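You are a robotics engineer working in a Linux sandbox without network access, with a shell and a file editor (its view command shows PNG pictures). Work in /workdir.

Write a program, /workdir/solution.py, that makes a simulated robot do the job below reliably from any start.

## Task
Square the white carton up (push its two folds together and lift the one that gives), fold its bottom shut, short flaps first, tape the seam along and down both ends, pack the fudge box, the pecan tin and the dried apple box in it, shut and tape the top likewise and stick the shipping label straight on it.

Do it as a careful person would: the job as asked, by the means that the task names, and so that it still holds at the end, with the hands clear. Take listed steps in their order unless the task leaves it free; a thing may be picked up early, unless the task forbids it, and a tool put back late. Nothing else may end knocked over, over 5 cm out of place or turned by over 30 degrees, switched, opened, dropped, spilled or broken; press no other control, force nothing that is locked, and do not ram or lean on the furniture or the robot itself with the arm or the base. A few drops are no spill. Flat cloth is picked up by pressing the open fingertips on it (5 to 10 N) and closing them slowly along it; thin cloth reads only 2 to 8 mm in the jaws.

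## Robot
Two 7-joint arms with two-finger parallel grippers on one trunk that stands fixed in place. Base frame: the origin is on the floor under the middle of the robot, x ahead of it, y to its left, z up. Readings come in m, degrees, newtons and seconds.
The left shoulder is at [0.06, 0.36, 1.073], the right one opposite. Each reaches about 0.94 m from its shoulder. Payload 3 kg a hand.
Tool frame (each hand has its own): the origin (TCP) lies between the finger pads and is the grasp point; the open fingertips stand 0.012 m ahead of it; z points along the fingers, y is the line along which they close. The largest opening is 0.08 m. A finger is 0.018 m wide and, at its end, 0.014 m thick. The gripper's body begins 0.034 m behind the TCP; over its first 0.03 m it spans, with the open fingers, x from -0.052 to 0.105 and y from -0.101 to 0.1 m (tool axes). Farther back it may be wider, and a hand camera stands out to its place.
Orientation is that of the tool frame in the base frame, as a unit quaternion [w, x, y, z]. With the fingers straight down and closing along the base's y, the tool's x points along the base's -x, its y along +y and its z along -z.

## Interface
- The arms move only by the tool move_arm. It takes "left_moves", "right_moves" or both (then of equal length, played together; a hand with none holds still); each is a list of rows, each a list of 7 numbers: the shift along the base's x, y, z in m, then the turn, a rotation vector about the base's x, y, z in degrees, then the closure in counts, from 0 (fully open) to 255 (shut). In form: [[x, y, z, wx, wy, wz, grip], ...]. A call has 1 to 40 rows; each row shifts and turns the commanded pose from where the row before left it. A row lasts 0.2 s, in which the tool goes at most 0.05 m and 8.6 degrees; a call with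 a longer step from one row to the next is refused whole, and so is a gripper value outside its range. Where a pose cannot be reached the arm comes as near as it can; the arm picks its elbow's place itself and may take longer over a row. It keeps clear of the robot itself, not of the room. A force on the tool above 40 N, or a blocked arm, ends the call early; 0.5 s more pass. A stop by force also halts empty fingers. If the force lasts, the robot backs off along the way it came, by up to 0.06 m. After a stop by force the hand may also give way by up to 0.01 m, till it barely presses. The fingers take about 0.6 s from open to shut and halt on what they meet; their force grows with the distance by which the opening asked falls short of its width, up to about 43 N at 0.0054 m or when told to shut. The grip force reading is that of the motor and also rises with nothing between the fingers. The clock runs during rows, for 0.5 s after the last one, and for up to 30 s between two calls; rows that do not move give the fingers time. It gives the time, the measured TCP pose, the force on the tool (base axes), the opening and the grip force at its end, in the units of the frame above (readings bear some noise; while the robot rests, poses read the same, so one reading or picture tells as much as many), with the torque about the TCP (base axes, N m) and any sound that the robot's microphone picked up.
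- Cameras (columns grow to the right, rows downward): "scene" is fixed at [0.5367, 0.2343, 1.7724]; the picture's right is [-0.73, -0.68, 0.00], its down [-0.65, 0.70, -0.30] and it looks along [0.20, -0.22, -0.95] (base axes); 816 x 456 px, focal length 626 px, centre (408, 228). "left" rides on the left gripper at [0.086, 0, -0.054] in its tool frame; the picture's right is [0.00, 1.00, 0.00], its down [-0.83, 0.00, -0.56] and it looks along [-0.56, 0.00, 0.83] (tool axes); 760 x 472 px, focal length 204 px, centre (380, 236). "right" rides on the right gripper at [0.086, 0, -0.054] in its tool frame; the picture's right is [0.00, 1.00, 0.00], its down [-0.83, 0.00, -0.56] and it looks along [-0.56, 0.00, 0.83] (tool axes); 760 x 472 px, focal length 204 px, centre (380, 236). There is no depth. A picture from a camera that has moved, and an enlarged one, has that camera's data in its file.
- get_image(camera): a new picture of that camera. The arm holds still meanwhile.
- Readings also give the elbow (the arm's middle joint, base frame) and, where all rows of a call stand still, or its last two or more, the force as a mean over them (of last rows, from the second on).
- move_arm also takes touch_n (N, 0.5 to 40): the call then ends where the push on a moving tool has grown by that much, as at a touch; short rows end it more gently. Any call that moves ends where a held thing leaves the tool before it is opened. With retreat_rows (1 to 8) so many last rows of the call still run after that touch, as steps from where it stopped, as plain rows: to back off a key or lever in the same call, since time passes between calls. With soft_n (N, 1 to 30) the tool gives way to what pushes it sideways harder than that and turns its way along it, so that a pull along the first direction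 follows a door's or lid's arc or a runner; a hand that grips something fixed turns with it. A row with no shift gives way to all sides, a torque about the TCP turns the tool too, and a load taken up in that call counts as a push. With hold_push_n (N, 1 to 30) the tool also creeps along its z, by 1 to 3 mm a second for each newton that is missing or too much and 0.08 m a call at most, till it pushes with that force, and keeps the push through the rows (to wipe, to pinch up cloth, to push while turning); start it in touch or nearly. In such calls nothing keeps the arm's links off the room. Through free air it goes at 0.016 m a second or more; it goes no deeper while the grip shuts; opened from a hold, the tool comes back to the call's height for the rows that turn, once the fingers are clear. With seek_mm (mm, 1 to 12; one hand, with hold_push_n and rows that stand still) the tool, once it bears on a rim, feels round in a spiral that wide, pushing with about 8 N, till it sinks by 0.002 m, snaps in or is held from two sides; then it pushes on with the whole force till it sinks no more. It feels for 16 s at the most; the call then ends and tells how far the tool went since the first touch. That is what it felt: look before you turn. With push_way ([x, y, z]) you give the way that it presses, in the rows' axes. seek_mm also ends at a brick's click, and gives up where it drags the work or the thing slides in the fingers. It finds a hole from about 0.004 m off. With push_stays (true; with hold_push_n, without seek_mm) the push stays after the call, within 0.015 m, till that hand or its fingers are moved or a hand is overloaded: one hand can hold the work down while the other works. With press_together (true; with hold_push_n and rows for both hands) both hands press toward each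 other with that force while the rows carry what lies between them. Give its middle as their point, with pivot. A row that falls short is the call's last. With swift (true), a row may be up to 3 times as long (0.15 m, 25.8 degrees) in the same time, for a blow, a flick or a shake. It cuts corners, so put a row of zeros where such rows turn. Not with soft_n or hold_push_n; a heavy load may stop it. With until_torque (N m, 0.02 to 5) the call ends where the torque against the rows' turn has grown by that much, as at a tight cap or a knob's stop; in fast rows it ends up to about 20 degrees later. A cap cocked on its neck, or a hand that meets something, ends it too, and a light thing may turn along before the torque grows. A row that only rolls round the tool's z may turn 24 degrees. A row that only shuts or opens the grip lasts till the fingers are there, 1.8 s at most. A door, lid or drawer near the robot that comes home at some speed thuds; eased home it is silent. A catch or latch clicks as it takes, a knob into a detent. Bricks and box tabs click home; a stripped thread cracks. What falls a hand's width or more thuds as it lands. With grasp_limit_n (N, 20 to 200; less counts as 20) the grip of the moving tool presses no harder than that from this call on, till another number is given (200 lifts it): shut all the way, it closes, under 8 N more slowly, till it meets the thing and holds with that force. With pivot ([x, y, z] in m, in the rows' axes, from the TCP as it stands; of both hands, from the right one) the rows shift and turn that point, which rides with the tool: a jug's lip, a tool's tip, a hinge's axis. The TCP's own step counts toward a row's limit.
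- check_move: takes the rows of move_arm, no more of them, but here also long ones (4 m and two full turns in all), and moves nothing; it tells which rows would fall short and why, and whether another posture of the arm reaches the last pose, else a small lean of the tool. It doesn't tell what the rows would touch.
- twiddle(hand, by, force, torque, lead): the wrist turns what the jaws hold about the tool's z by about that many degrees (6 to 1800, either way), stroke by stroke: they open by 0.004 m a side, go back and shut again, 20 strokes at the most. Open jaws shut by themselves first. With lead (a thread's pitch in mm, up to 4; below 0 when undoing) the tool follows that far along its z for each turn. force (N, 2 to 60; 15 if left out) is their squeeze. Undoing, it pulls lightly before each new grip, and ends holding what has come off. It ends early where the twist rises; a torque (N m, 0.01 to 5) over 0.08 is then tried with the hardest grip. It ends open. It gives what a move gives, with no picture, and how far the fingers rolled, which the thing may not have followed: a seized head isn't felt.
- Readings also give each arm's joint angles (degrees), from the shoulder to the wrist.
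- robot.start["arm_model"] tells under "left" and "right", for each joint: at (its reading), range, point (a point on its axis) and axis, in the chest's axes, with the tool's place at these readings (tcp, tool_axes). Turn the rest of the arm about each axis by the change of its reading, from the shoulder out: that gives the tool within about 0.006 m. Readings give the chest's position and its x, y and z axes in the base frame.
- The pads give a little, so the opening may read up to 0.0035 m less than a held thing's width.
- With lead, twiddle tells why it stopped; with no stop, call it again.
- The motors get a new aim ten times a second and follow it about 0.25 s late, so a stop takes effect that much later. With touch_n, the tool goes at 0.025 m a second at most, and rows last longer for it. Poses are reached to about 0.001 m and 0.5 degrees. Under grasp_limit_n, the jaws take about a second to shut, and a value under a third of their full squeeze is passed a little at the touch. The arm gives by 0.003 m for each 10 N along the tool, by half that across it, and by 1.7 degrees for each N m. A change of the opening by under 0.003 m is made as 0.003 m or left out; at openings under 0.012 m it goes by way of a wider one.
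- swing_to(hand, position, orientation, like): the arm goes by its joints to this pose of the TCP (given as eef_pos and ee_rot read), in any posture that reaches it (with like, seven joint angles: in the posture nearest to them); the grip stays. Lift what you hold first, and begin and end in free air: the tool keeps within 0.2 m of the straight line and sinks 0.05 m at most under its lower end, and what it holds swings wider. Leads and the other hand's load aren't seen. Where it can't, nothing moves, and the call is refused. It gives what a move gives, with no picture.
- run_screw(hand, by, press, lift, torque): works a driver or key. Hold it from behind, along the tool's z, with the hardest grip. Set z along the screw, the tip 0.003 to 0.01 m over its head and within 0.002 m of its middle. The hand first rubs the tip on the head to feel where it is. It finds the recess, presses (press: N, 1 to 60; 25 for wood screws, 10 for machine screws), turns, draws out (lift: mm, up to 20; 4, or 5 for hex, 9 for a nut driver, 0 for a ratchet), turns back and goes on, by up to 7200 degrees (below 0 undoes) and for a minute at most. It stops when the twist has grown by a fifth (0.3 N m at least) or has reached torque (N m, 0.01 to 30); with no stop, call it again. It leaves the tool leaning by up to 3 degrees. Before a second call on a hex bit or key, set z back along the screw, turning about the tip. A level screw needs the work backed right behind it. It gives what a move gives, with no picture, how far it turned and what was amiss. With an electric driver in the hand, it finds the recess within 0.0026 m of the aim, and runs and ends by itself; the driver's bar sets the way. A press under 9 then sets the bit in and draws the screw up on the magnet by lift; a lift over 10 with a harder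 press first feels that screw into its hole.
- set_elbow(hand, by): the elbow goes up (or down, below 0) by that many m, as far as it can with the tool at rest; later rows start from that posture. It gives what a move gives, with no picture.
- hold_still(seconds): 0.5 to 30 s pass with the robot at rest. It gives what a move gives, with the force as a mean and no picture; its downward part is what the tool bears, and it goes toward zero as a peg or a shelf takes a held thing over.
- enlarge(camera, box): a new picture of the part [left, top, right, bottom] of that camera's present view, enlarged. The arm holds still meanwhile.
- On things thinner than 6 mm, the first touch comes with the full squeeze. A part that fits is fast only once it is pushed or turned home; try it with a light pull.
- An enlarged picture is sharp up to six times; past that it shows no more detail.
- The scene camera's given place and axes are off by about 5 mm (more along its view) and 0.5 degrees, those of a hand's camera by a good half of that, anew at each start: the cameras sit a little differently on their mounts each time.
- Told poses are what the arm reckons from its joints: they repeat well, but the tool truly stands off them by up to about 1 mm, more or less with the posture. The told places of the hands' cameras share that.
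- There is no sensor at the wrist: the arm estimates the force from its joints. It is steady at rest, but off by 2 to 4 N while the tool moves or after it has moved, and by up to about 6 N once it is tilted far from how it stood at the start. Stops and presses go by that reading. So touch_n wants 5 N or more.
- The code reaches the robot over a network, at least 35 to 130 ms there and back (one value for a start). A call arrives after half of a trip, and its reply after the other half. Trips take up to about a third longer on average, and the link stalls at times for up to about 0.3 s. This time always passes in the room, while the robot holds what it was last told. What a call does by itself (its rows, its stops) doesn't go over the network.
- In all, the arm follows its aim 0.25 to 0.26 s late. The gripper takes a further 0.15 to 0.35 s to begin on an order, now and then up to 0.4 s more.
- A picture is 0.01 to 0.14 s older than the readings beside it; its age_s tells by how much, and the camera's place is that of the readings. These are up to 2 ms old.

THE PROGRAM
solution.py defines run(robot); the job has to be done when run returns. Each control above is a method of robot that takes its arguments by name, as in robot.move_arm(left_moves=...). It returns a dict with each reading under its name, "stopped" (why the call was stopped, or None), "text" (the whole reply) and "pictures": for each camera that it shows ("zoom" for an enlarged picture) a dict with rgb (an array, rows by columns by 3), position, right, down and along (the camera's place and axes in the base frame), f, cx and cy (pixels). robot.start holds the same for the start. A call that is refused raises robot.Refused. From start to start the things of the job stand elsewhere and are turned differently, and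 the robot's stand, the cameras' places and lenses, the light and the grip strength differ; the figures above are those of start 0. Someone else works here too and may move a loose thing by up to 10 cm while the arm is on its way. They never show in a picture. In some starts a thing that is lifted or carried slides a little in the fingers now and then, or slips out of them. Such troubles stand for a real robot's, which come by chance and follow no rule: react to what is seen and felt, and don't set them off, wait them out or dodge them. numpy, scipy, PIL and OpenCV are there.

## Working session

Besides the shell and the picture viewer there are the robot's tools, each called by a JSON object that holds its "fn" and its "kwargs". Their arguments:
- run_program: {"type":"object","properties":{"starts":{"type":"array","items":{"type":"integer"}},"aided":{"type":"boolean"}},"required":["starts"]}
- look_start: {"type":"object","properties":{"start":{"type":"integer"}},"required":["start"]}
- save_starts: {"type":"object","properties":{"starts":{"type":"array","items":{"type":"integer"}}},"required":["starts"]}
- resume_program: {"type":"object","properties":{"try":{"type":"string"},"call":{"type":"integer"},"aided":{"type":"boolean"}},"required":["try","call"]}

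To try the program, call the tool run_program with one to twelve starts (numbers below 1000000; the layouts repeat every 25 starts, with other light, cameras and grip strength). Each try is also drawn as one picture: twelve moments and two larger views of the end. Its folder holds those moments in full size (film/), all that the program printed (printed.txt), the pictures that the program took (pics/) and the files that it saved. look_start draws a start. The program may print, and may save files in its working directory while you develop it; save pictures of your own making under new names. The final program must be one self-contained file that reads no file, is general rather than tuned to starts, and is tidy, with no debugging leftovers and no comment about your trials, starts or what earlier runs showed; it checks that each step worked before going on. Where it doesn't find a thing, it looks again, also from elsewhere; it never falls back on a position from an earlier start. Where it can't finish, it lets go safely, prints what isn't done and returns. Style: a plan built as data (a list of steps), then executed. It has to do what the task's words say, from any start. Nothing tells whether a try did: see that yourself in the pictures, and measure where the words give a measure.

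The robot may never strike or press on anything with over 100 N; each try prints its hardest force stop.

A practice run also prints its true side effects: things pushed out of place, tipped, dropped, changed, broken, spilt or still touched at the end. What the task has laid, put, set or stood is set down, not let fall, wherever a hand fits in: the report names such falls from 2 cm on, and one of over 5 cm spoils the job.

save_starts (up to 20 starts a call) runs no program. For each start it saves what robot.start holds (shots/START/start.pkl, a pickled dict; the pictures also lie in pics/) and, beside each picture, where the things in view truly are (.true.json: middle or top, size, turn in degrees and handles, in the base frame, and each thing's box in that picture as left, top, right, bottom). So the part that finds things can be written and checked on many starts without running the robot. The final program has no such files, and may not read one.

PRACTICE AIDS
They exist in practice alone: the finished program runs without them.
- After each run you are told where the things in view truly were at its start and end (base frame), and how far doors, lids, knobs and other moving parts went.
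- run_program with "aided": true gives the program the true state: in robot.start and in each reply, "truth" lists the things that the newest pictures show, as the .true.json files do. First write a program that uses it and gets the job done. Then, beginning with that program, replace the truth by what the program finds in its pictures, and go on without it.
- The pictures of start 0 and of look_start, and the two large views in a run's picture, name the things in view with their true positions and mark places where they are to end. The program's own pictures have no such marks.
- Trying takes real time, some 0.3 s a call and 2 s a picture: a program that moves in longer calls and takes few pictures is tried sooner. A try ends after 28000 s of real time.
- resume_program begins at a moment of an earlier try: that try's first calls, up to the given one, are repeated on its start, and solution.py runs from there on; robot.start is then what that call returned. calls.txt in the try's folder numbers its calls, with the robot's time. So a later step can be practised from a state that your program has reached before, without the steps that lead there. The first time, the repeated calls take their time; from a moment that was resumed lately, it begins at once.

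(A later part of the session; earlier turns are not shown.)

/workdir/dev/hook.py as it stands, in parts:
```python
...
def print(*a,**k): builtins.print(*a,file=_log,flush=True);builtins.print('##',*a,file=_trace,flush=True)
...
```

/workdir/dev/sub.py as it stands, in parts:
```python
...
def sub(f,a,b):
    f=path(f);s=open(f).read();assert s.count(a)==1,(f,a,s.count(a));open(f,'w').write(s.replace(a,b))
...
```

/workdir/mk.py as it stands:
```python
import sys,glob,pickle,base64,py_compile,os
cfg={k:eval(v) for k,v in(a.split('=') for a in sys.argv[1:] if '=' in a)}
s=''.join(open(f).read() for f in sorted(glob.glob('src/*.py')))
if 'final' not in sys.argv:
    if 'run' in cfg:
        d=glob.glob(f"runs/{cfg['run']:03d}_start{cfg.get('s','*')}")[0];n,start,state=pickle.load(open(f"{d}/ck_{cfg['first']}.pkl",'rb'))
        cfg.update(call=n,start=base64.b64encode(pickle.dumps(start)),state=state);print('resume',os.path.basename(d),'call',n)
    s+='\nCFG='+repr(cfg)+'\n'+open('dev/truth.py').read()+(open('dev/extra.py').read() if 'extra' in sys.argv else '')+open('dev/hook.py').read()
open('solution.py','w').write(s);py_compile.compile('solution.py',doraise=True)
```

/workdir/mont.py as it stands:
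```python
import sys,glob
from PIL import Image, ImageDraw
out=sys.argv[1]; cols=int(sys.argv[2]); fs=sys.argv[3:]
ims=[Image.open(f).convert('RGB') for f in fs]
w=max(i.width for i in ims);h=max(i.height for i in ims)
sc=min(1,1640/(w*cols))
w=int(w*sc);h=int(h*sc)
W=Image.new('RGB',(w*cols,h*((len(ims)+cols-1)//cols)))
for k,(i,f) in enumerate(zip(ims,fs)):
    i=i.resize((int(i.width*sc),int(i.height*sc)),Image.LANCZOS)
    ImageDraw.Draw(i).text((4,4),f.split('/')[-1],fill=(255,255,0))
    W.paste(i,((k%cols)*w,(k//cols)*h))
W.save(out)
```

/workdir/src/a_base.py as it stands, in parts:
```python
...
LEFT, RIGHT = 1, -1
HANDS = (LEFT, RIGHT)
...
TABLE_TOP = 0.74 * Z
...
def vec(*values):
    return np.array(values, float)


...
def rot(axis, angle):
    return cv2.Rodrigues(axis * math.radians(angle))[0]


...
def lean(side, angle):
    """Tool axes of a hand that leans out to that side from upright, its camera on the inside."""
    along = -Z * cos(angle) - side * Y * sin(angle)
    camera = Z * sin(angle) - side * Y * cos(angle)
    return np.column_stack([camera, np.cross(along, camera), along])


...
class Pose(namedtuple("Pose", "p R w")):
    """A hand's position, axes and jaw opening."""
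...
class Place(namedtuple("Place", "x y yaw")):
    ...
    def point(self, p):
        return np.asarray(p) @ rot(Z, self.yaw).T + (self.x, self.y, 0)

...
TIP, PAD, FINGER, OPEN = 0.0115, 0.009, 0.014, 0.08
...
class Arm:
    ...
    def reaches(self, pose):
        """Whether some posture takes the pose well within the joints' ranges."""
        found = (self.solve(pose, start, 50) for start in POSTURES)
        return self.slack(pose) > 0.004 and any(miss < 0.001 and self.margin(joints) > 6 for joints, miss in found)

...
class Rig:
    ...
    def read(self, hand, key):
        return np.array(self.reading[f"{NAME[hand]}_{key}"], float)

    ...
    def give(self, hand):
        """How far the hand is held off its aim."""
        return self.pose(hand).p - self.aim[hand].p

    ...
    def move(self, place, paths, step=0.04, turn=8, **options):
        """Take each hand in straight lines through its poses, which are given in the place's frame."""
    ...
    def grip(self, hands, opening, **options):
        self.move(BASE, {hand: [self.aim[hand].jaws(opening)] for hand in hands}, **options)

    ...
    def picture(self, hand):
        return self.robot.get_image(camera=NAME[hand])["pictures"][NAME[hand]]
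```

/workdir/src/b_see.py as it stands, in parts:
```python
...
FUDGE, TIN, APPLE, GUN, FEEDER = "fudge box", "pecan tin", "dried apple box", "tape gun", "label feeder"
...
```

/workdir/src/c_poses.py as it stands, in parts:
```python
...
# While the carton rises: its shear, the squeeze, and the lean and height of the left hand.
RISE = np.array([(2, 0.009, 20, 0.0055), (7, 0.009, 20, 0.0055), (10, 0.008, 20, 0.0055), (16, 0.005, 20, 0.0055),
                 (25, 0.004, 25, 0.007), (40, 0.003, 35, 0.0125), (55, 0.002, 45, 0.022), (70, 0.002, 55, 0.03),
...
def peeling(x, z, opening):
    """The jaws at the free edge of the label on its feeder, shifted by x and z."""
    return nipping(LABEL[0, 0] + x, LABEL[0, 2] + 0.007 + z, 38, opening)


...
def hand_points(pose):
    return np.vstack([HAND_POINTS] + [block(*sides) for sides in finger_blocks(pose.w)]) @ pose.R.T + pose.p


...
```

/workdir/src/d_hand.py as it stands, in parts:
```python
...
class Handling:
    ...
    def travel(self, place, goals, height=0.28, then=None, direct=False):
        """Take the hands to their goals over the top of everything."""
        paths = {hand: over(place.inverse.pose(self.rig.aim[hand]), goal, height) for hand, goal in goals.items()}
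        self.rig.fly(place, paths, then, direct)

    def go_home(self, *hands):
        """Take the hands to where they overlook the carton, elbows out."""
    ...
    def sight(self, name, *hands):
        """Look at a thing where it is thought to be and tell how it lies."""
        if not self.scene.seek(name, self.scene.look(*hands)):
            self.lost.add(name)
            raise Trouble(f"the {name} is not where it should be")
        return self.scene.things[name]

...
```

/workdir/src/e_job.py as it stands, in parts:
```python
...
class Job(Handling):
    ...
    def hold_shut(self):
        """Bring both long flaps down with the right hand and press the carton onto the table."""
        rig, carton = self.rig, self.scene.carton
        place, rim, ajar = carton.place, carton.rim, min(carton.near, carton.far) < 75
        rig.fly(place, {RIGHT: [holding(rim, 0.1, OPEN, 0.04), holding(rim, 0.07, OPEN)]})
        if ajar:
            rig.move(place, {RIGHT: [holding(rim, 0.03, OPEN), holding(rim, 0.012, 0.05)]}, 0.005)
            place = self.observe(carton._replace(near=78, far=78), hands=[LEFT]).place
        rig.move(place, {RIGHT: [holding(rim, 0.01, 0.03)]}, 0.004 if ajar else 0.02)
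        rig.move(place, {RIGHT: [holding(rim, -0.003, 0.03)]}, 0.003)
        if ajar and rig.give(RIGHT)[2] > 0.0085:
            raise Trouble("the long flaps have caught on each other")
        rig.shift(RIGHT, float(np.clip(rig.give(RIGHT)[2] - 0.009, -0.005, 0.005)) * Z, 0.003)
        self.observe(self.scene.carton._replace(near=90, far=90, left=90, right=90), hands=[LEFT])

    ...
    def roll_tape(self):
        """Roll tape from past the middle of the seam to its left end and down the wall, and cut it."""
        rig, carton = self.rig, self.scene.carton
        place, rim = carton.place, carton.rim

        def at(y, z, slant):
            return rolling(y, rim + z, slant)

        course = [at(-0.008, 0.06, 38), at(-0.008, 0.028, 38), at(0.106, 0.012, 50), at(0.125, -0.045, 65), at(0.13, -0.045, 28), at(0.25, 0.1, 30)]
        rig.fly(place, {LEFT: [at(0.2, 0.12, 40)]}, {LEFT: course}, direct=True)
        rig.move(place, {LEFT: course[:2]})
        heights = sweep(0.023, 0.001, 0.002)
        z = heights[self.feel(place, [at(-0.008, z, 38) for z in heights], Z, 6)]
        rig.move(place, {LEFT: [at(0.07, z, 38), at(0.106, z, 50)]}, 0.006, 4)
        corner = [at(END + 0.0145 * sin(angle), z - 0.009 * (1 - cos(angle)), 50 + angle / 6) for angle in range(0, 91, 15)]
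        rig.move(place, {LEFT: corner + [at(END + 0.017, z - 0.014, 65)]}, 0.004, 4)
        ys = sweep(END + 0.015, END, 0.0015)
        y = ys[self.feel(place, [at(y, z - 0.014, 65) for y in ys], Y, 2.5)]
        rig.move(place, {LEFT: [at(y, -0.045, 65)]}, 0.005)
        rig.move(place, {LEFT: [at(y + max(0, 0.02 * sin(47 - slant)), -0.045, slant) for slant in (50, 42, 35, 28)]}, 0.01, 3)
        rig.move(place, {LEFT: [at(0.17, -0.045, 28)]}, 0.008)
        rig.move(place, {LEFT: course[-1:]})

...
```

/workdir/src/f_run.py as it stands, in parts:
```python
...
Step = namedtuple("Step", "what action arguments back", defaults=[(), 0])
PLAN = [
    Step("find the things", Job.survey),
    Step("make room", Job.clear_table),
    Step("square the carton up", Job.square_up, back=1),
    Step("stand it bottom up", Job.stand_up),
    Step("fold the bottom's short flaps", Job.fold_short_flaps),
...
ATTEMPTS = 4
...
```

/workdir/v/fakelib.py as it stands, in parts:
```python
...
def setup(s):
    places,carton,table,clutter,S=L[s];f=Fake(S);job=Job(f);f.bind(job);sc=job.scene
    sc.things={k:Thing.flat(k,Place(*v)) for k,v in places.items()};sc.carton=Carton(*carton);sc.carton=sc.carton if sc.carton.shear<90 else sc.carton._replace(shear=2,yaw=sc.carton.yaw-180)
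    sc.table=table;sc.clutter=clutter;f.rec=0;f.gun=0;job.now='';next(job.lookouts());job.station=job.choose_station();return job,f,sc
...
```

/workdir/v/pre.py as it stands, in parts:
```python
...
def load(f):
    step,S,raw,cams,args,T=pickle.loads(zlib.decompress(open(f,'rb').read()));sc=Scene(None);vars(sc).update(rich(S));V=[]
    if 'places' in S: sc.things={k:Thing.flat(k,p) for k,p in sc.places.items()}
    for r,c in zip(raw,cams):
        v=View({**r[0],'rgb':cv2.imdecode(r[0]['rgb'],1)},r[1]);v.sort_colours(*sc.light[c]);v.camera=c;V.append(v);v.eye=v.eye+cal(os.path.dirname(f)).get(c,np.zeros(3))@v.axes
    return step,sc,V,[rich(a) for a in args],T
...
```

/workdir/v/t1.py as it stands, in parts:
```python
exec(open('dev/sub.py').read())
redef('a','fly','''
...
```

```bash
cd /workdir && ls runs/057_start1/film; sed -n '/^2 square/,/^3 stand/p' runs/057_start1/log.txt | grep "carton "; grep -E "^(22|38) " runs/057_start1/trace.txt | cut -c130-; python3 - <<'E'
import pickle,numpy as np
np.set_printoptions(precision=4,suppress=True,linewidth=200)
st,R=pickle.load(open('runs/057_start1/rows.pkl','rb'))
for n,k,a,b in R:
    if abs(b['clock']-49)<1:
        for h in('left','right'):
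            m=np.cumsum(np.array(k[h+'_moves'])[:,:6],0);m[:,:3]+=np.array(a[h+'_eef_pos'])-(0,0,.74)
            print(h,len(m));print(np.c_[np.arange(1,len(m)+1),m[:,1:4]][12::2])
E
python3 mont.py v/a.png 2 runs/057_start1/film/*0{1,2}*.png | head -3
```

```text
00_0s.png
01_42s.png
02_80s.png
03_124s.png
04_178s.png
05_252s.png
06_391s.png
07_541s.png
08_710s.png
09_836s.png
10_979s.png
11_1129s.png
2 square the carton up @18 35s
Could not square the carton up: a move was stopped (stopped in row 29 (left hand): the force on the tool passed its limit at 43 N (the readings are from after the stop); the commanded pose is now the measured one).
    carton 33 [ 0.754  0.17  -1.562] [2 0 0 0 1] lying err [-3 1 -0 1 1 5 2 0] [0.98 0.   0.03] 
2 square the carton up @34 61s
Could not square the carton up: a move was stopped (stopped in row 30 (left hand): the force on the tool passed its limit at 45 N (the readings are from after the stop); the commanded pose is now the measured one).
    carton 48 [ 0.758  0.171 -1.555] [2 -0 0 0 1] lying err [-3 1 -0 1 1 4 1 0] [0.97 0.   0.03] 
2 square the carton up @49 90s
    carton 62 [ 0.76   0.123 -3.592] [84 -2 2 45 -0] lying err [-1 1 -0 0 4 -2 5 1] [0.89 0.01 0.02] 
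 74 28 52 100] 
 75 12 49 107] 
left 30
[[ 13.       0.3615   0.0202 -13.3262]
 [ 15.       0.3537   0.0221 -16.9909]
 [ 17.       0.3423   0.0249 -20.9888]
 [ 19.       0.3309   0.0277 -24.9866]
 [ 21.       0.3184   0.0299 -28.9845]
 [ 23.       0.3059   0.0321 -32.9823]
 [ 25.       0.2927   0.0343 -37.3133]
 [ 27.       0.279    0.0364 -41.9775]
 [ 29.       0.2653   0.0364 -41.9775]]
right 30
[[13.      0.0028  0.0994  0.    ]
 [15.      0.0055  0.1099  0.    ]
 [17.      0.0043  0.1202  0.    ]
 [19.      0.0031  0.1305  0.    ]
 [21.      0.0024  0.1376  0.    ]
 [23.      0.0016  0.1446  0.    ]
 [25.      0.0004  0.1503  0.    ]
 [27.     -0.0011  0.1547  0.    ]
 [29.     -0.0023  0.1562  0.    ]]
```

```bash
cd /workdir && for s in 1 3; do sed -n '/^## 21 stick/,/^## 2[12] /p' runs/057_start$s/trace.txt | cut -c1-170 | head -18; done; ls runs/057_start3/pics | grep -E "png" | tail -22 | tr '\n' ' '; python3 mont.py v/a.png 3 runs/057_start1/pics/{653_right,672_zoom,671_right}.png runs/057_start3/pics/{610_left,611_right}.png $(ls runs/057_start3/pics/*zoom.png | tail -1)
```

```text
## 21 stick the label on @596 1042s
597 1049s mo travel:1083<label:1691 |r p[672 -171 222] w80.1 F[1 -7 3] q[87 46 -70 131 -5 -5 -27] 
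##     see 598 label feeder [-0 2 1]  
599 1051s mo label:1693 |r p[693 -174 83] w23.7 F[2 -5 3] q[74 64 -56 122 -1 -14 -20] 
600 1053s mo label:1694 |r p[713 -180 83] w23.7 F[2 -5 1] q[71 64 -55 118 -2 -13 -20] 
601 1054s mo label:1695 |r p[713 -180 88] w3.4 F[-0 -6 12] q[72 64 -56 119 -1 -14 -20] 
602 1058s mo label:1696 |r p[665 -163 166] w0.0 F[3 -5 0] q[85 52 -64 130 -3 -9 -24] 
603 1062s mo travel:1083<label:1699 |r p[623 118 205] w0.0 F[-3 -3 1] q[-13 53 59 104 23 15 -178] 
604 1068s mo label:1700 |r p[623 86 131] w0.0 F[-2 -7 13] q[-16 60 58 106 20 12 -183] 
605 1070s mo label:1705 |l p[627 177 140] w35.1 F[0 0 -2] q[-35 34 47 121 28 34 71] |r p[623 86 130] w0.0 F[-2 -6 10] q[-16 60 58 106 20 12 -183] 
606 1074s mo label:1706 |l p[626 149 120] w35.1 F[-0 4 5] q[-31 38 46 120 29 30 71] |r p[623 84 129] w0.0 F[-2 -9 9] q[-16 61 58 106 20 12 -183] 
607 1076s mo label:1707 |l p[626 149 120] w35.1 F[0 5 7] q[-31 38 46 120 29 31 71] |r p[623 85 129] w15.9 F[-3 -9 1] q[-16 61 58 106 22 12 -186] 
608 1079s mo label:1708 |l p[626 149 120] w35.1 F[0 4 6] q[-30 37 46 120 28 31 72] |r p[620 54 130] w16.1 F[-2 -1 -0] q[-21 60 60 111 22 12 -187] 
609 1080s mo label:1709 |r p[617 -46 205] w16.1 F[-3 -2 -2] q[-42 49 69 122 23 21 -187] 
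610 1088s mo travel:1083<go_home:1096 |r p[597 -119 301] w79.6 F[-3 -2 -1] q[-37 13 49 123 69 59 55] 
611 1095s mo label:1712 |l p[623 82 132] w40.0 F[1 1 -2] q[-23 38 46 118 28 28 78] 
612 1104s mo label:1712 |l p[626 182 132] w3.9 F[1 1 -3] q[-34 35 46 121 28 34 70] 
613 1107s mo travel:1083<go_home:1096 |l p[719 380 301] w79.8 F[2 0 -2] q[-53 42 48 89 34 77 67] 
## 21 stick the label on @540 1017s
541 1024s mo travel:1083<label:1691 |r p[693 -130 226] w80.0 F[-2 1 2] q[68 34 -44 126 23 -17 -77] 
##     see 542 label feeder [0 1 0]  
543 1026s mo label:1693 |r p[713 -130 86] w24.0 F[-1 2 2] q[52 52 -29 115 22 -27 -71] 
544 1028s mo label:1694 |r p[733 -130 85] w24.0 F[-2 2 2] q[51 54 -29 111 21 -25 -71] 
545 1029s mo label:1695 |r p[732 -129 90] w2.0 F[-8 1 9] q[51 54 -29 112 21 -26 -71] 
546 1033s mo label:1696 |r p[682 -130 168] w0.0 F[-1 2 1] q[62 39 -36 126 24 -24 -75] 
547 1036s mo travel:1083<label:1699 |r p[635 115 209] w0.0 F[-1 2 4] q[-16 58 62 102 9 17 -169] 
548 1042s mo label:1700 |r p[636 85 134] w0.0 F[1 3 3] q[-18 64 59 104 6 14 -173] 
##    ! 548 1042s mo label:1700 |r p[636 85 134] w0.0 F[1 3 3] q[-18 64 59 104 6 14 -173] stopped in row 24 (right hand): the held thing left the tool; the commanded pose
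##    TROUBLE 548 Trouble('a move was stopped (stopped in row 24 (right hand): the held thing left the tool; the commanded pose is now the measured one)')
## Could not stick the label on: a move was stopped (stopped in row 24 (right hand): the held thing left the tool; the commanded pose is now the measured one).
550 1043s mo let_go:1134 |l p[702 376 295] w80.0 F[-5 -3 -2] q[-50 37 42 94 40 78 62] 
551 1044s mo rise:1102<let_go:1137 |l p[702 376 300] w80.0 F[-2 -2 -4] q[-50 37 42 94 41 78 62] 
552 1045s mo let_go:1134 |r p[636 85 134] w20.0 F[0 3 2] q[-18 64 60 104 6 14 -174] 
553 1046s mo let_go:1136 |r p[635 49 160] w20.0 F[-1 2 3] q[-25 61 63 110 6 15 -174] 
554 1047s mo rise:1102<let_go:1137 |r p[635 48 300] w20.0 F[0 1 1] q[-31 47 72 110 10 25 -165] 
555 1054s mo travel:1083<go_home:1096 |l p[705 380 300] w80.0 F[-3 -2 -3] q[-50 37 42 92 40 79 63] |r p[586 -120 300] w79.6 F[-0 1 3] q[-42 12 54 125 70 59 54] 
560_left.png 562_left.png 591_left.png 592_right.png 593_zoom.png 595_right.png 602_zoom.png 610_left.png 611_right.png 613_right.png 627_zoom.png 635_left.png 636_right.png 638_right.png 655_zoom.png 662_left.png 663_right.png 665_right.png 683_left.png 684_right.png 685_zoom.png 686_zoom.png 
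```

View /workdir/v/a.png

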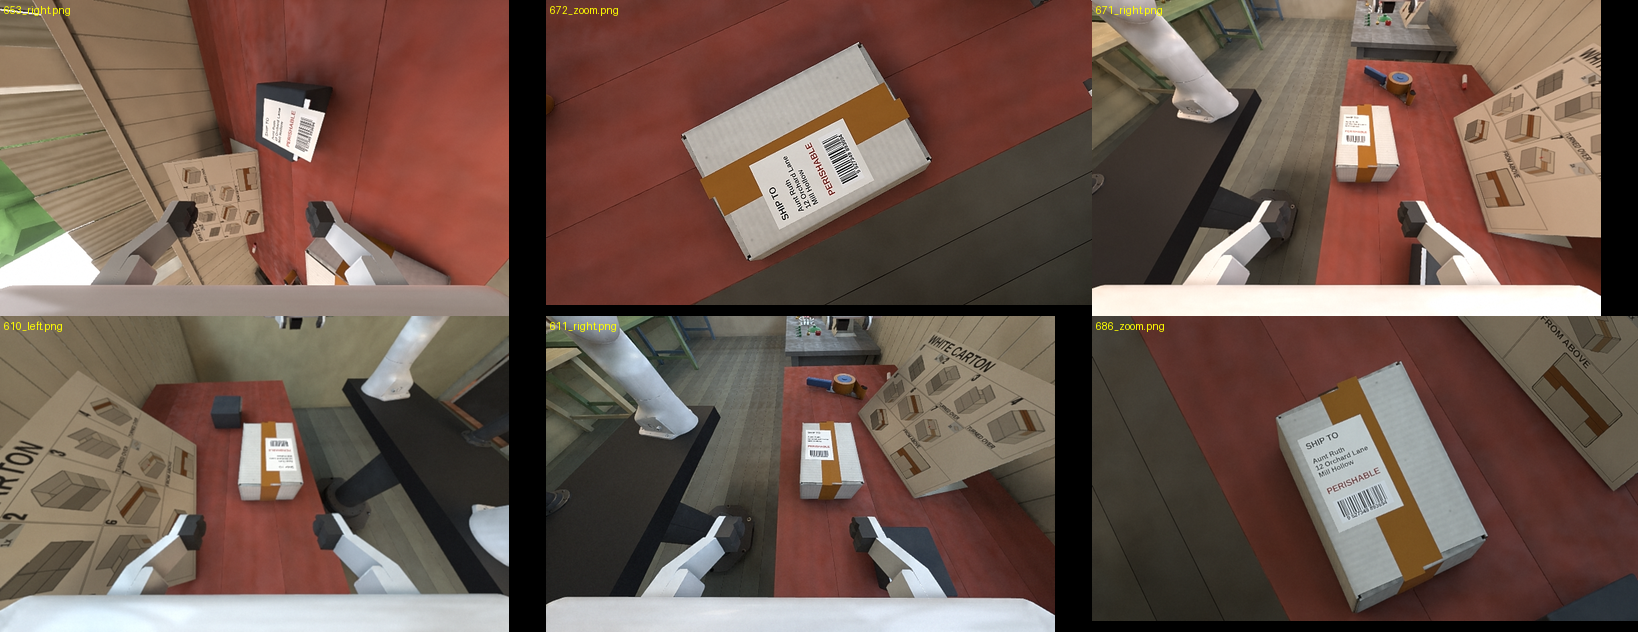

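```bash
cd /workdir && cat dev/sub.py && python3 - <<'E'
exec(open('dev/sub.py').read())
sub('c','(2, 0.009, 20, 0.0055), (7, 0.009, 20, 0.0055), (10, 0.008, 20, 0.0055), (16, 0.005, 20, 0.0055)','(2, 0.009, 15, 0.003), (7, 0.009, 15, 0.003), (10, 0.008, 15, 0.003), (16, 0.005, 19, 0.005)')
sub('e','rig.give(RIGHT)[2] - 0.009, -0.005, 0.005','rig.give(RIGHT)[2] - 0.0135, -0.01, 0.005')
sub('e','for y in ys], Y, 2.5)]','for y in ys], Y, 2.5)] - 0.003')
sub('e','at(0.106, z, 50)]','at(0.106, z - 0.001, 50)]')
E
cat > dev/extra.py <<'E'
def ltest(self):
    rig,scene=self.rig,self.scene;self.go_home(*HANDS)
    self.travel(scene.things[FEEDER].place, {RIGHT: peeling(-0.04, 0.15, OPEN)}, then={RIGHT: [peeling(0, 0, 0), peeling(-0.05, 0.083, 0)]})
    feeder = self.sight(FEEDER, RIGHT).place
    self.travel(feeder,{LEFT:Pose(vec(0.0,0.19,0.12),rot(Z,-12)@lean(LEFT,80)@rot(Z,0),OPEN)})
    pic=rig.picture(LEFT)
    def snap(p,half=.1):
        d=feeder.point(p)+TABLE_TOP-pic['position'];z=d@pic['along'];u,v=pic['cx']+pic['f']*(d@pic['right'])/z,pic['cy']+pic['f']*(d@pic['down'])/z;w=pic['f']*half/z
        rig.robot.enlarge(camera='left',box=[int(u-w),int(max(0,v-w*.7)),int(u+w),int(v+w*.7)])
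    rig.move(feeder, {RIGHT: [peeling(-0.02, 0, 0.024)]}, 0.03);snap((-.02,0,.08))
    rig.move(feeder, {RIGHT: [peeling(0.001, 0, 0.024)]}, 0.005);snap((-.02,0,.08))
    rig.move(feeder, {RIGHT: [peeling(0.003, 0.006, 0.012)]}, 0.005);snap((-.02,0,.08))
    rig.move(feeder, {RIGHT: [peeling(0.005, 0.011, 0.0)]}, 0.005, grasp_limit_n=200);rig.grip([RIGHT],0);snap((-.02,0,.08))
    for x,z in ((0,.025),(-.015,.045),(-.03,.065),(-.04,.085)):
        rig.move(feeder, {RIGHT: [peeling(x,z,0)]}, 0.007);snap((-.02,0,.1+z/3),.12)
    for x,z in ((-.0,.085),(0,.06),(0,.04),(0,.02)):
        rig.move(feeder, {RIGHT: [peeling(x,z,0)]}, 0.007);snap((-.02,0,.1+z/3),.12)
PLAN[1:]=[Step('label test',ltest)];ATTEMPTS=1
E
python3 mk.py truth=2 extra zoom=0
```

```text
import glob,re
def path(f): return glob.glob(f'src/{f}_*.py')[0] if len(f)==1 else f
def sub(f,a,b):
    f=path(f);s=open(f).read();assert s.count(a)==1,(f,a,s.count(a));open(f,'w').write(s.replace(a,b))
def redef(f,name,new,indent='    '):
    f=path(f)
    s=open(f).read();m=re.search(r'^'+indent+'def '+name+r'\(.*?\n(?=\n*(?:'+indent+r'\S|\S|\Z))',s,re.S|re.M);assert m,name
    new=new.strip('\n');open(f,'w').write(s[:m.start()]+new+'\n'+s[m.end():] if new else s[:m.start()]+s[m.end():].lstrip('\n'))
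```

{"fn": "run_program", "kwargs": {"starts": [1], "aided": true}}

```text
start 1: the program ran to its end; ended at 28 s after 13 calls; force stops 0; side effects: none; picture: runs/058_start1/film.png
truly, at the start (base frame, m): fudge box middle [0.624, -0.191, 0.758], turned -143.0 degrees; white carton inside top [0.709, 0.248, 0.818], turned -92.0 degrees; pecan tin middle [0.819, -0.345, 0.771], turned 78.0 degrees; dried apple box middle [0.624, -0.34, 0.76], turned -170.0 degrees; shipping label middle [0.768, -0.2, 0.815], turned -109.0 degrees; label feeder middle [0.792, -0.209, 0.777], turned -109.0 degrees; white carton left bottom flap middle [0.67, 0.284, 0.748], turned to 0.0 degrees (shut 90.0, open 0.0); white carton front bottom flap middle [0.665, 0.249, 0.742], turned to 0.0 degrees (shut 90.0, open 0.0); white carton left wall middle [0.755, 0.282, 0.748], turned to 2.0 degrees (shut 90.0, open 0.0); white carton back bottom flap middle [0.66, 0.1, 0.751], turned to 0.0 degrees (shut 90.0, open 0.0); white carton right bottom flap middle [0.663, 0.064, 0.744], turned to -0.0 degrees (shut 90.0, open 0.0); white carton left top flap middle [0.84, 0.279, 0.748], turned to 0.0 degrees (shut 90.0, open 0.0); white carton right wall middle [0.748, 0.061, 0.744], turned to 2.0 degrees (shut 90.0, open 0.0); white carton back wall middle [0.749, 0.097, 0.751], turned to 178.0 degrees (shut 90.0, open 0.0); white carton front top flap middle [0.842, 0.244, 0.742], turned to 0.0 degrees (shut 90.0, open 0.0)
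truly, at the end (base frame, m): fudge box middle [0.624, -0.191, 0.758], turned -143.0 degrees; white carton inside top [0.709, 0.248, 0.818], turned -92.0 degrees; pecan tin middle [0.819, -0.345, 0.771], turned 78.0 degrees; dried apple box middle [0.624, -0.34, 0.76], turned -170.0 degrees; shipping label middle [0.768, -0.2, 0.815], turned -109.0 degrees; white carton back wall middle [0.749, 0.097, 0.751], turned to 178.0 degrees (shut 90.0, open 0.0); white carton back top flap middle [0.838, 0.094, 0.751], turned to 0.0 degrees (shut 90.0, open 0.0); white carton right wall middle [0.748, 0.061, 0.744], turned to 2.0 degrees (shut 90.0, open 0.0); white carton right top flap middle [0.832, 0.059, 0.744], turned to -0.0 degrees (shut 90.0, open 0.0); label feeder middle [0.792, -0.209, 0.777], turned -109.0 degrees; white carton back bottom flap middle [0.66, 0.1, 0.751], turned to 0.0 degrees (shut 90.0, open 0.0); white carton right bottom flap middle [0.663, 0.064, 0.744], turned to -0.0 degrees (shut 90.0, open 0.0); white carton front top flap middle [0.842, 0.244, 0.742], turned to 0.0 degrees (shut 90.0, open 0.0); white carton left wall middle [0.755, 0.282, 0.748], turned to 2.0 degrees (shut 90.0, open 0.0); white carton left top flap middle [0.84, 0.279, 0.748], turned to 0.0 degrees (shut 90.0, open 0.0); white carton front bottom flap middle [0.665, 0.249, 0.742], turned to 0.0 degrees (shut 90.0, open 0.0)
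truly, parts that move: white carton left bottom flap turns from 90 (shut) to 0 (open) degrees: 0 at the start, 0 to 0 on the way, 0 at the end; white carton front bottom flap turns from 90 (shut) to 0 (open) degrees: 0 at the start, 0 to 0 on the way, 0 at the end; white carton left wall turns from 90 (shut) to 0 (open) degrees: 2 at the start, 2 to 2 on the way, 2 at the end; white carton back bottom flap turns from 90 (shut) to 0 (open) degrees: 0 at the start, 0 to 0 on the way, 0 at the end; white carton right bottom flap turns from 90 (shut) to 0 (open) degrees: -0 at the start, -0 to -0 on the way, -0 at the end; white carton left top flap turns from 90 (shut) to 0 (open) degrees: 0 at the start, 0 to 0 on the way, 0 at the end; white carton right wall turns from 90 (shut) to 0 (open) degrees: 2 at the start, 2 to 2 on the way, 2 at the end; white carton back wall turns from 90 (shut) to 0 (open) degrees: 178 at the start, 178 to 178 on the way, 178 at the end
```

```bash
cd /workdir; tail -16 runs/058_start1/trace.txt | cut -c1-140; python3 mont.py v/a.png 4 runs/058_start1/pics/*zoom.png
```

```text
##     see 3 label feeder [-1 -1 -0]  
## 1 label test @3 3s
4 11s mo travel:1083<go_home:1096 |l p[720 381 301] w80.1 F[2 -0 -1] q[-17 34 -1 86 60 92 56] |r p[600 -120 301] w80.1 F[-3 -3 -0] q[4 10 5 
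5 13s sw go_home:1098 |l p[720 380 300] w80.1 F[2 -0 -2] q[-50 41 43 88 38 78 65] 
6 20s mo travel:1083 |r p[676 -168 233] w80.1 F[2 -4 3] q[88 44 -71 130 -9 -3 -25] 
##     see 7 label feeder [-1 1 1]  
8 24s mo travel:1083 |l p[790 116 285] w80.1 F[2 -1 -0] q[-5 81 45 20 29 100 83] 
##    TROUBLE 8 Trouble('the left hand fell short of its aim')
## Could not label test: the left hand fell short of its aim.
9 24s mo let_go:1134 |l p[791 116 286] w80.1 F[2 -1 -0] q[-5 81 45 20 29 100 83] |r p[675 -168 233] w80.1 F[3 -6 2] q[88 44 -71 130 -9 -3 -2
10 25s mo rise:1102<let_go:1137 |l p[790 115 301] w80.1 F[1 -1 -1] q[-7 77 45 25 30 98 83] 
11 26s mo let_go:1134 |r p[675 -168 233] w80.1 F[3 -4 3] q[88 44 -71 130 -9 -3 -25] 
12 27s mo let_go:1136 |r p[642 -156 261] w80.1 F[4 -5 1] q[99 42 -79 135 -9 0 -25] 
13 28s mo rise:1102<let_go:1137 |r p[642 -157 301] w80.1 F[2 -4 1] q[104 38 -85 134 -10 4 -28] 
## Not done: label test.
## end @13 28sTraceback (most recent call last):
  File "/workdir/mont.py", line 4, in <module>
    ims=[Image.open(f).convert('RGB') for f in fs]
         ~~~~~~~~~~^^^
    fp = builtins.open(filename, "rb")
FileNotFoundError: [Errno 2] No such file or directory: 'runs/058_start1/pics/*zoom.png'
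```

View /workdir/v/a.png

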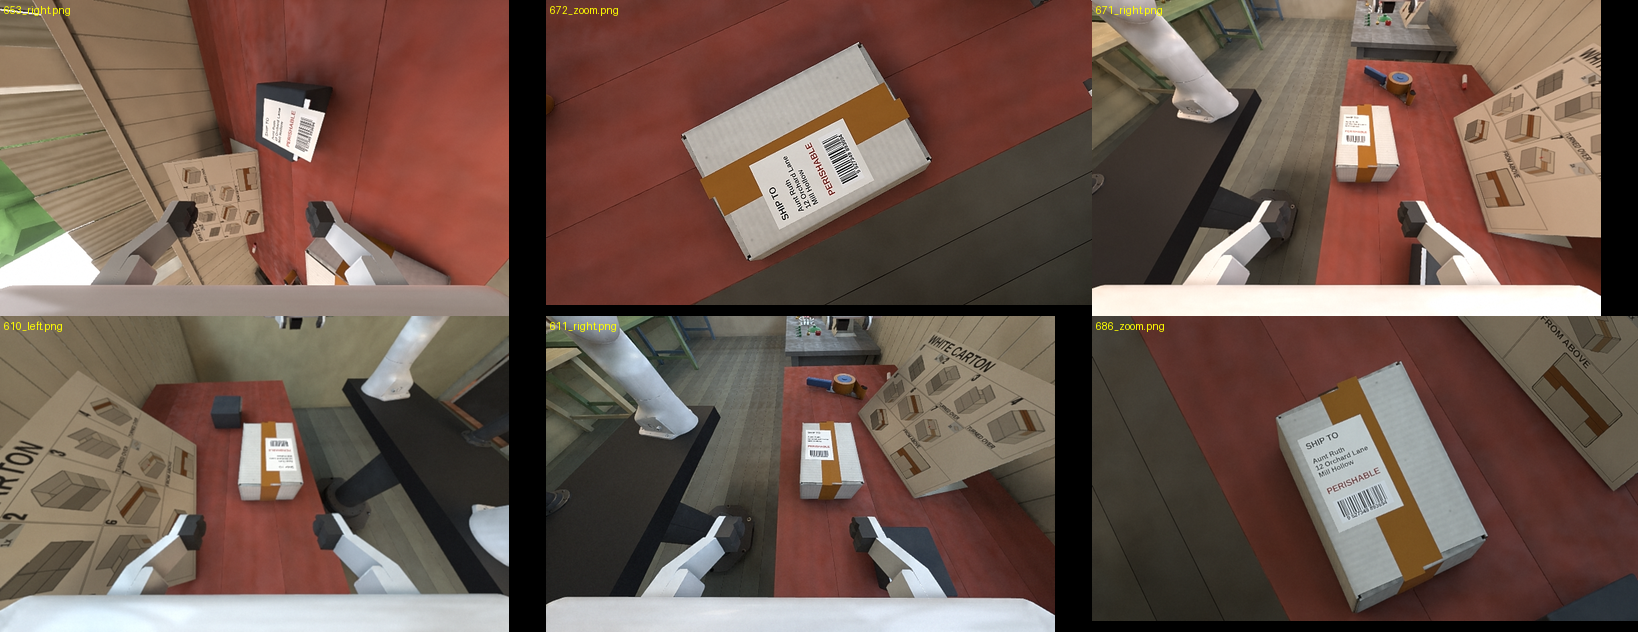

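```bash
cd /workdir && sed -i 's/self.travel(feeder,{LEFT:Pose(vec(0.0,0.19,0.12),rot(Z,-12)@lean(LEFT,80)@rot(Z,0),OPEN)})/self.travel(BASE,{LEFT:Pose(vec(0.70,0.10,0.09),rot(Z,15)@lean(LEFT,60)@rot(Z,-60),OPEN)})/' dev/extra.py && python3 - <<'E'
exec(open('v/fakelib.py').read())
job=setup(3) if 'setup' in globals() else None
job=job[0] if isinstance(job,tuple) else job
for r in (-60,0,60,90,-90):
    p=Pose(vec(0.70,0.10,0.09),rot(Z,15)@lean(LEFT,60)@rot(Z,r),OPEN);print(r,job.rig.arms[LEFT].reaches(p),p.p+p.R@vec(.086,0,-.054),p.R@vec(-.56,0,.83),hand_points(p)[:,2].min())
E
```

```text
-60 True [0.765 0.144 0.154] [-0.319 -0.685 -0.657] 0.021723720558371185
0 True [0.699 0.104 0.191] [ 0.114 -0.424 -0.9  ] 0.0689666790032092
60 True [0.622 0.105 0.154] [ 0.618 -0.434 -0.657] 0.021723720558371185
90 True [0.605 0.123 0.117] [ 0.727 -0.549 -0.415] 0.019299383410202833
-90 True [0.771 0.167 0.117] [-0.355 -0.839 -0.415] 0.019299383410202833
```

```bash
cd /workdir && sed -i 's/Pose(vec(0.70,0.10,0.09),rot(Z,15)@lean(LEFT,60)@rot(Z,-60),OPEN)/Pose(vec(0.70,0.04,0.095),rot(Z,25)@lean(LEFT,60)@rot(Z,-90),OPEN)/' dev/extra.py && python3 mk.py truth=2 extra zoom=0
```

```text
(no output)
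```

{"fn": "run_program", "kwargs": {"starts": [3], "aided": true}}

```text
start 3: the program ran to its end; ended at 41 s after 17 calls; force stops 1, the hardest at 51 N; side effects: none; picture: runs/059_start3/film.png
truly, at the start (base frame, m): fudge box middle [0.703, -0.184, 0.758], turned -90.0 degrees; white carton inside top [0.608, 0.314, 0.818], turned -81.0 degrees; pecan tin middle [0.62, -0.035, 0.771], turned -77.0 degrees; dried apple box middle [0.596, -0.154, 0.76], turned 66.0 degrees; shipping label middle [0.79, -0.132, 0.815], turned -90.0 degrees; white carton left bottom flap middle [0.563, 0.342, 0.748], turned to 0.0 degrees (shut 90.0, open 0.0); white carton front bottom flap middle [0.565, 0.307, 0.742], turned to 0.0 degrees (shut 90.0, open 0.0); white carton left wall middle [0.647, 0.355, 0.748], turned to 2.0 degrees (shut 90.0, open 0.0); white carton back bottom flap middle [0.587, 0.159, 0.751], turned to 0.0 degrees (shut 90.0, open 0.0); white carton back wall middle [0.675, 0.172, 0.751], turned to 178.0 degrees (shut 90.0, open 0.0); white carton left top flap middle [0.731, 0.368, 0.748], turned to 0.0 degrees (shut 90.0, open 0.0); white carton front top flap middle [0.74, 0.333, 0.742], turned to 0.0 degrees (shut 90.0, open 0.0); white carton right bottom flap middle [0.596, 0.125, 0.744], turned to -0.0 degrees (shut 90.0, open 0.0); white carton back top flap middle [0.763, 0.185, 0.751], turned to 0.0 degrees (shut 90.0, open 0.0); label feeder middle [0.816, -0.132, 0.777], turned -90.0 degrees; leaflet middle [0.983, 0.249, 0.873], turned -78.0 degrees
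truly, at the end (base frame, m): fudge box middle [0.703, -0.184, 0.758], turned -90.0 degrees; white carton inside top [0.608, 0.314, 0.818], turned -81.0 degrees; pecan tin middle [0.62, -0.035, 0.771], turned -77.0 degrees; dried apple box middle [0.594, -0.155, 0.76], turned 66.0 degrees; shipping label middle [0.79, -0.132, 0.815], turned -90.0 degrees; label feeder middle [0.816, -0.132, 0.777], turned -90.0 degrees; white carton right wall middle [0.68, 0.137, 0.744], turned to 2.0 degrees (shut 90.0, open 0.0); white carton back wall middle [0.675, 0.172, 0.751], turned to 178.0 degrees (shut 90.0, open 0.0); white carton right bottom flap middle [0.596, 0.125, 0.744], turned to -0.0 degrees (shut 90.0, open 0.0); white carton right top flap middle [0.764, 0.15, 0.744], turned to -0.0 degrees (shut 90.0, open 0.0); white carton back bottom flap middle [0.587, 0.159, 0.751], turned to 0.0 degrees (shut 90.0, open 0.0); white carton back top flap middle [0.763, 0.185, 0.751], turned to 0.0 degrees (shut 90.0, open 0.0); white carton front bottom flap middle [0.565, 0.307, 0.742], turned to 0.0 degrees (shut 90.0, open 0.0); leaflet middle [0.983, 0.249, 0.873], turned -78.0 degrees; white carton left wall middle [0.647, 0.355, 0.748], turned to 2.0 degrees (shut 90.0, open 0.0); white carton left bottom flap middle [0.563, 0.342, 0.748], turned to 0.0 degrees (shut 90.0, open 0.0)
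truly, parts that move: white carton left bottom flap turns from 90 (shut) to 0 (open) degrees: 0 at the start, 0 to 0 on the way, 0 at the end; white carton front bottom flap turns from 90 (shut) to 0 (open) degrees: 0 at the start, 0 to 0 on the way, 0 at the end; white carton left wall turns from 90 (shut) to 0 (open) degrees: 2 at the start, 2 to 2 on the way, 2 at the end; white carton back bottom flap turns from 90 (shut) to 0 (open) degrees: 0 at the start, 0 to 0 on the way, 0 at the end; white carton back wall turns from 90 (shut) to 0 (open) degrees: 178 at the start, 178 to 178 on the way, 178 at the end; white carton left top flap turns from 90 (shut) to 0 (open) degrees: 0 at the start, 0 to 0 on the way, 0 at the end; white carton front top flap turns from 90 (shut) to 0 (open) degrees: 0 at the start, 0 to 0 on the way, 0 at the end; white carton right bottom flap turns from 90 (shut) to 0 (open) degrees: -0 at the start, -0 to -0 on the way, -0 at the end
```

```bash
cd /workdir; tail -16 runs/059_start3/trace.txt | cut -c1-100; python3 mont.py v/a.png 4 runs/059_start3/pics/*zoom.png
```

```text
6 16s sw go_home:1098 |r p[585 -120 300] w80.0 F[-0 -0 3] q[-32 10 43 125 72 61 54] 
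7 22s mo travel:1083 |r p[694 -131 232] w80.0 F[-1 1 1] q[56 31 -26 119 60 -19 -117] 
##     see 8 label feeder [-0 0 -0]  
9 31s mo travel:1083 |l p[699 41 96] w80.0 F[-0 -3 -3] q[-33 77 60 110 -23 -6 -150] 
11 33s mo  |r p[712 -131 93] w23.6 F[-0 3 3] q[38 48 -8 112 43 -31 -102] 
##    ! 11 33s mo  |r p[712 -131 93] w23.6 F[-0 3 3] q[38 48 -8 112 43 -31 -102] stopped in row 6 (r
##    TROUBLE 11 Trouble('a move was stopped (stopped in row 6 (right hand): the force on the tool p
## Could not label test: a move was stopped (stopped in row 6 (right hand): the force on the tool pa
12 34s mo let_go:1134 |l p[699 41 96] w80.0 F[-0 -5 -2] q[-33 77 59 110 -23 -6 -150] 
13 35s mo let_go:1136 |l p[682 76 119] w80.0 F[0 -3 -4] q[-40 73 61 117 -24 -6 -149] 
14 36s mo rise:1102<let_go:1137 |l p[681 77 300] w80.0 F[1 -2 -2] q[-50 56 77 122 -17 4 -139] 
15 38s mo let_go:1134 |r p[711 -131 93] w43.6 F[-1 1 2] q[37 48 -8 112 42 -32 -102] 
16 39s mo let_go:1136 |r p[676 -131 121] w43.6 F[-1 2 2] q[42 41 -12 121 41 -33 -98] 
17 40s mo rise:1102<let_go:1137 |r p[677 -131 299] w43.6 F[-1 3 -0] q[89 34 -62 122 69 -3 -116] 
## Not done: label test.
## end @17 40sTraceback (most recent call last):
  File "/workdir/mont.py", line 4, in <module>
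    ims=[Image.open(f).convert('RGB') for f in fs]
         ~~~~~~~~~~^^^
    fp = builtins.open(filename, "rb")
FileNotFoundError: [Errno 2] No such file or directory: 'runs/059_start3/pics/*zoom.png'
```

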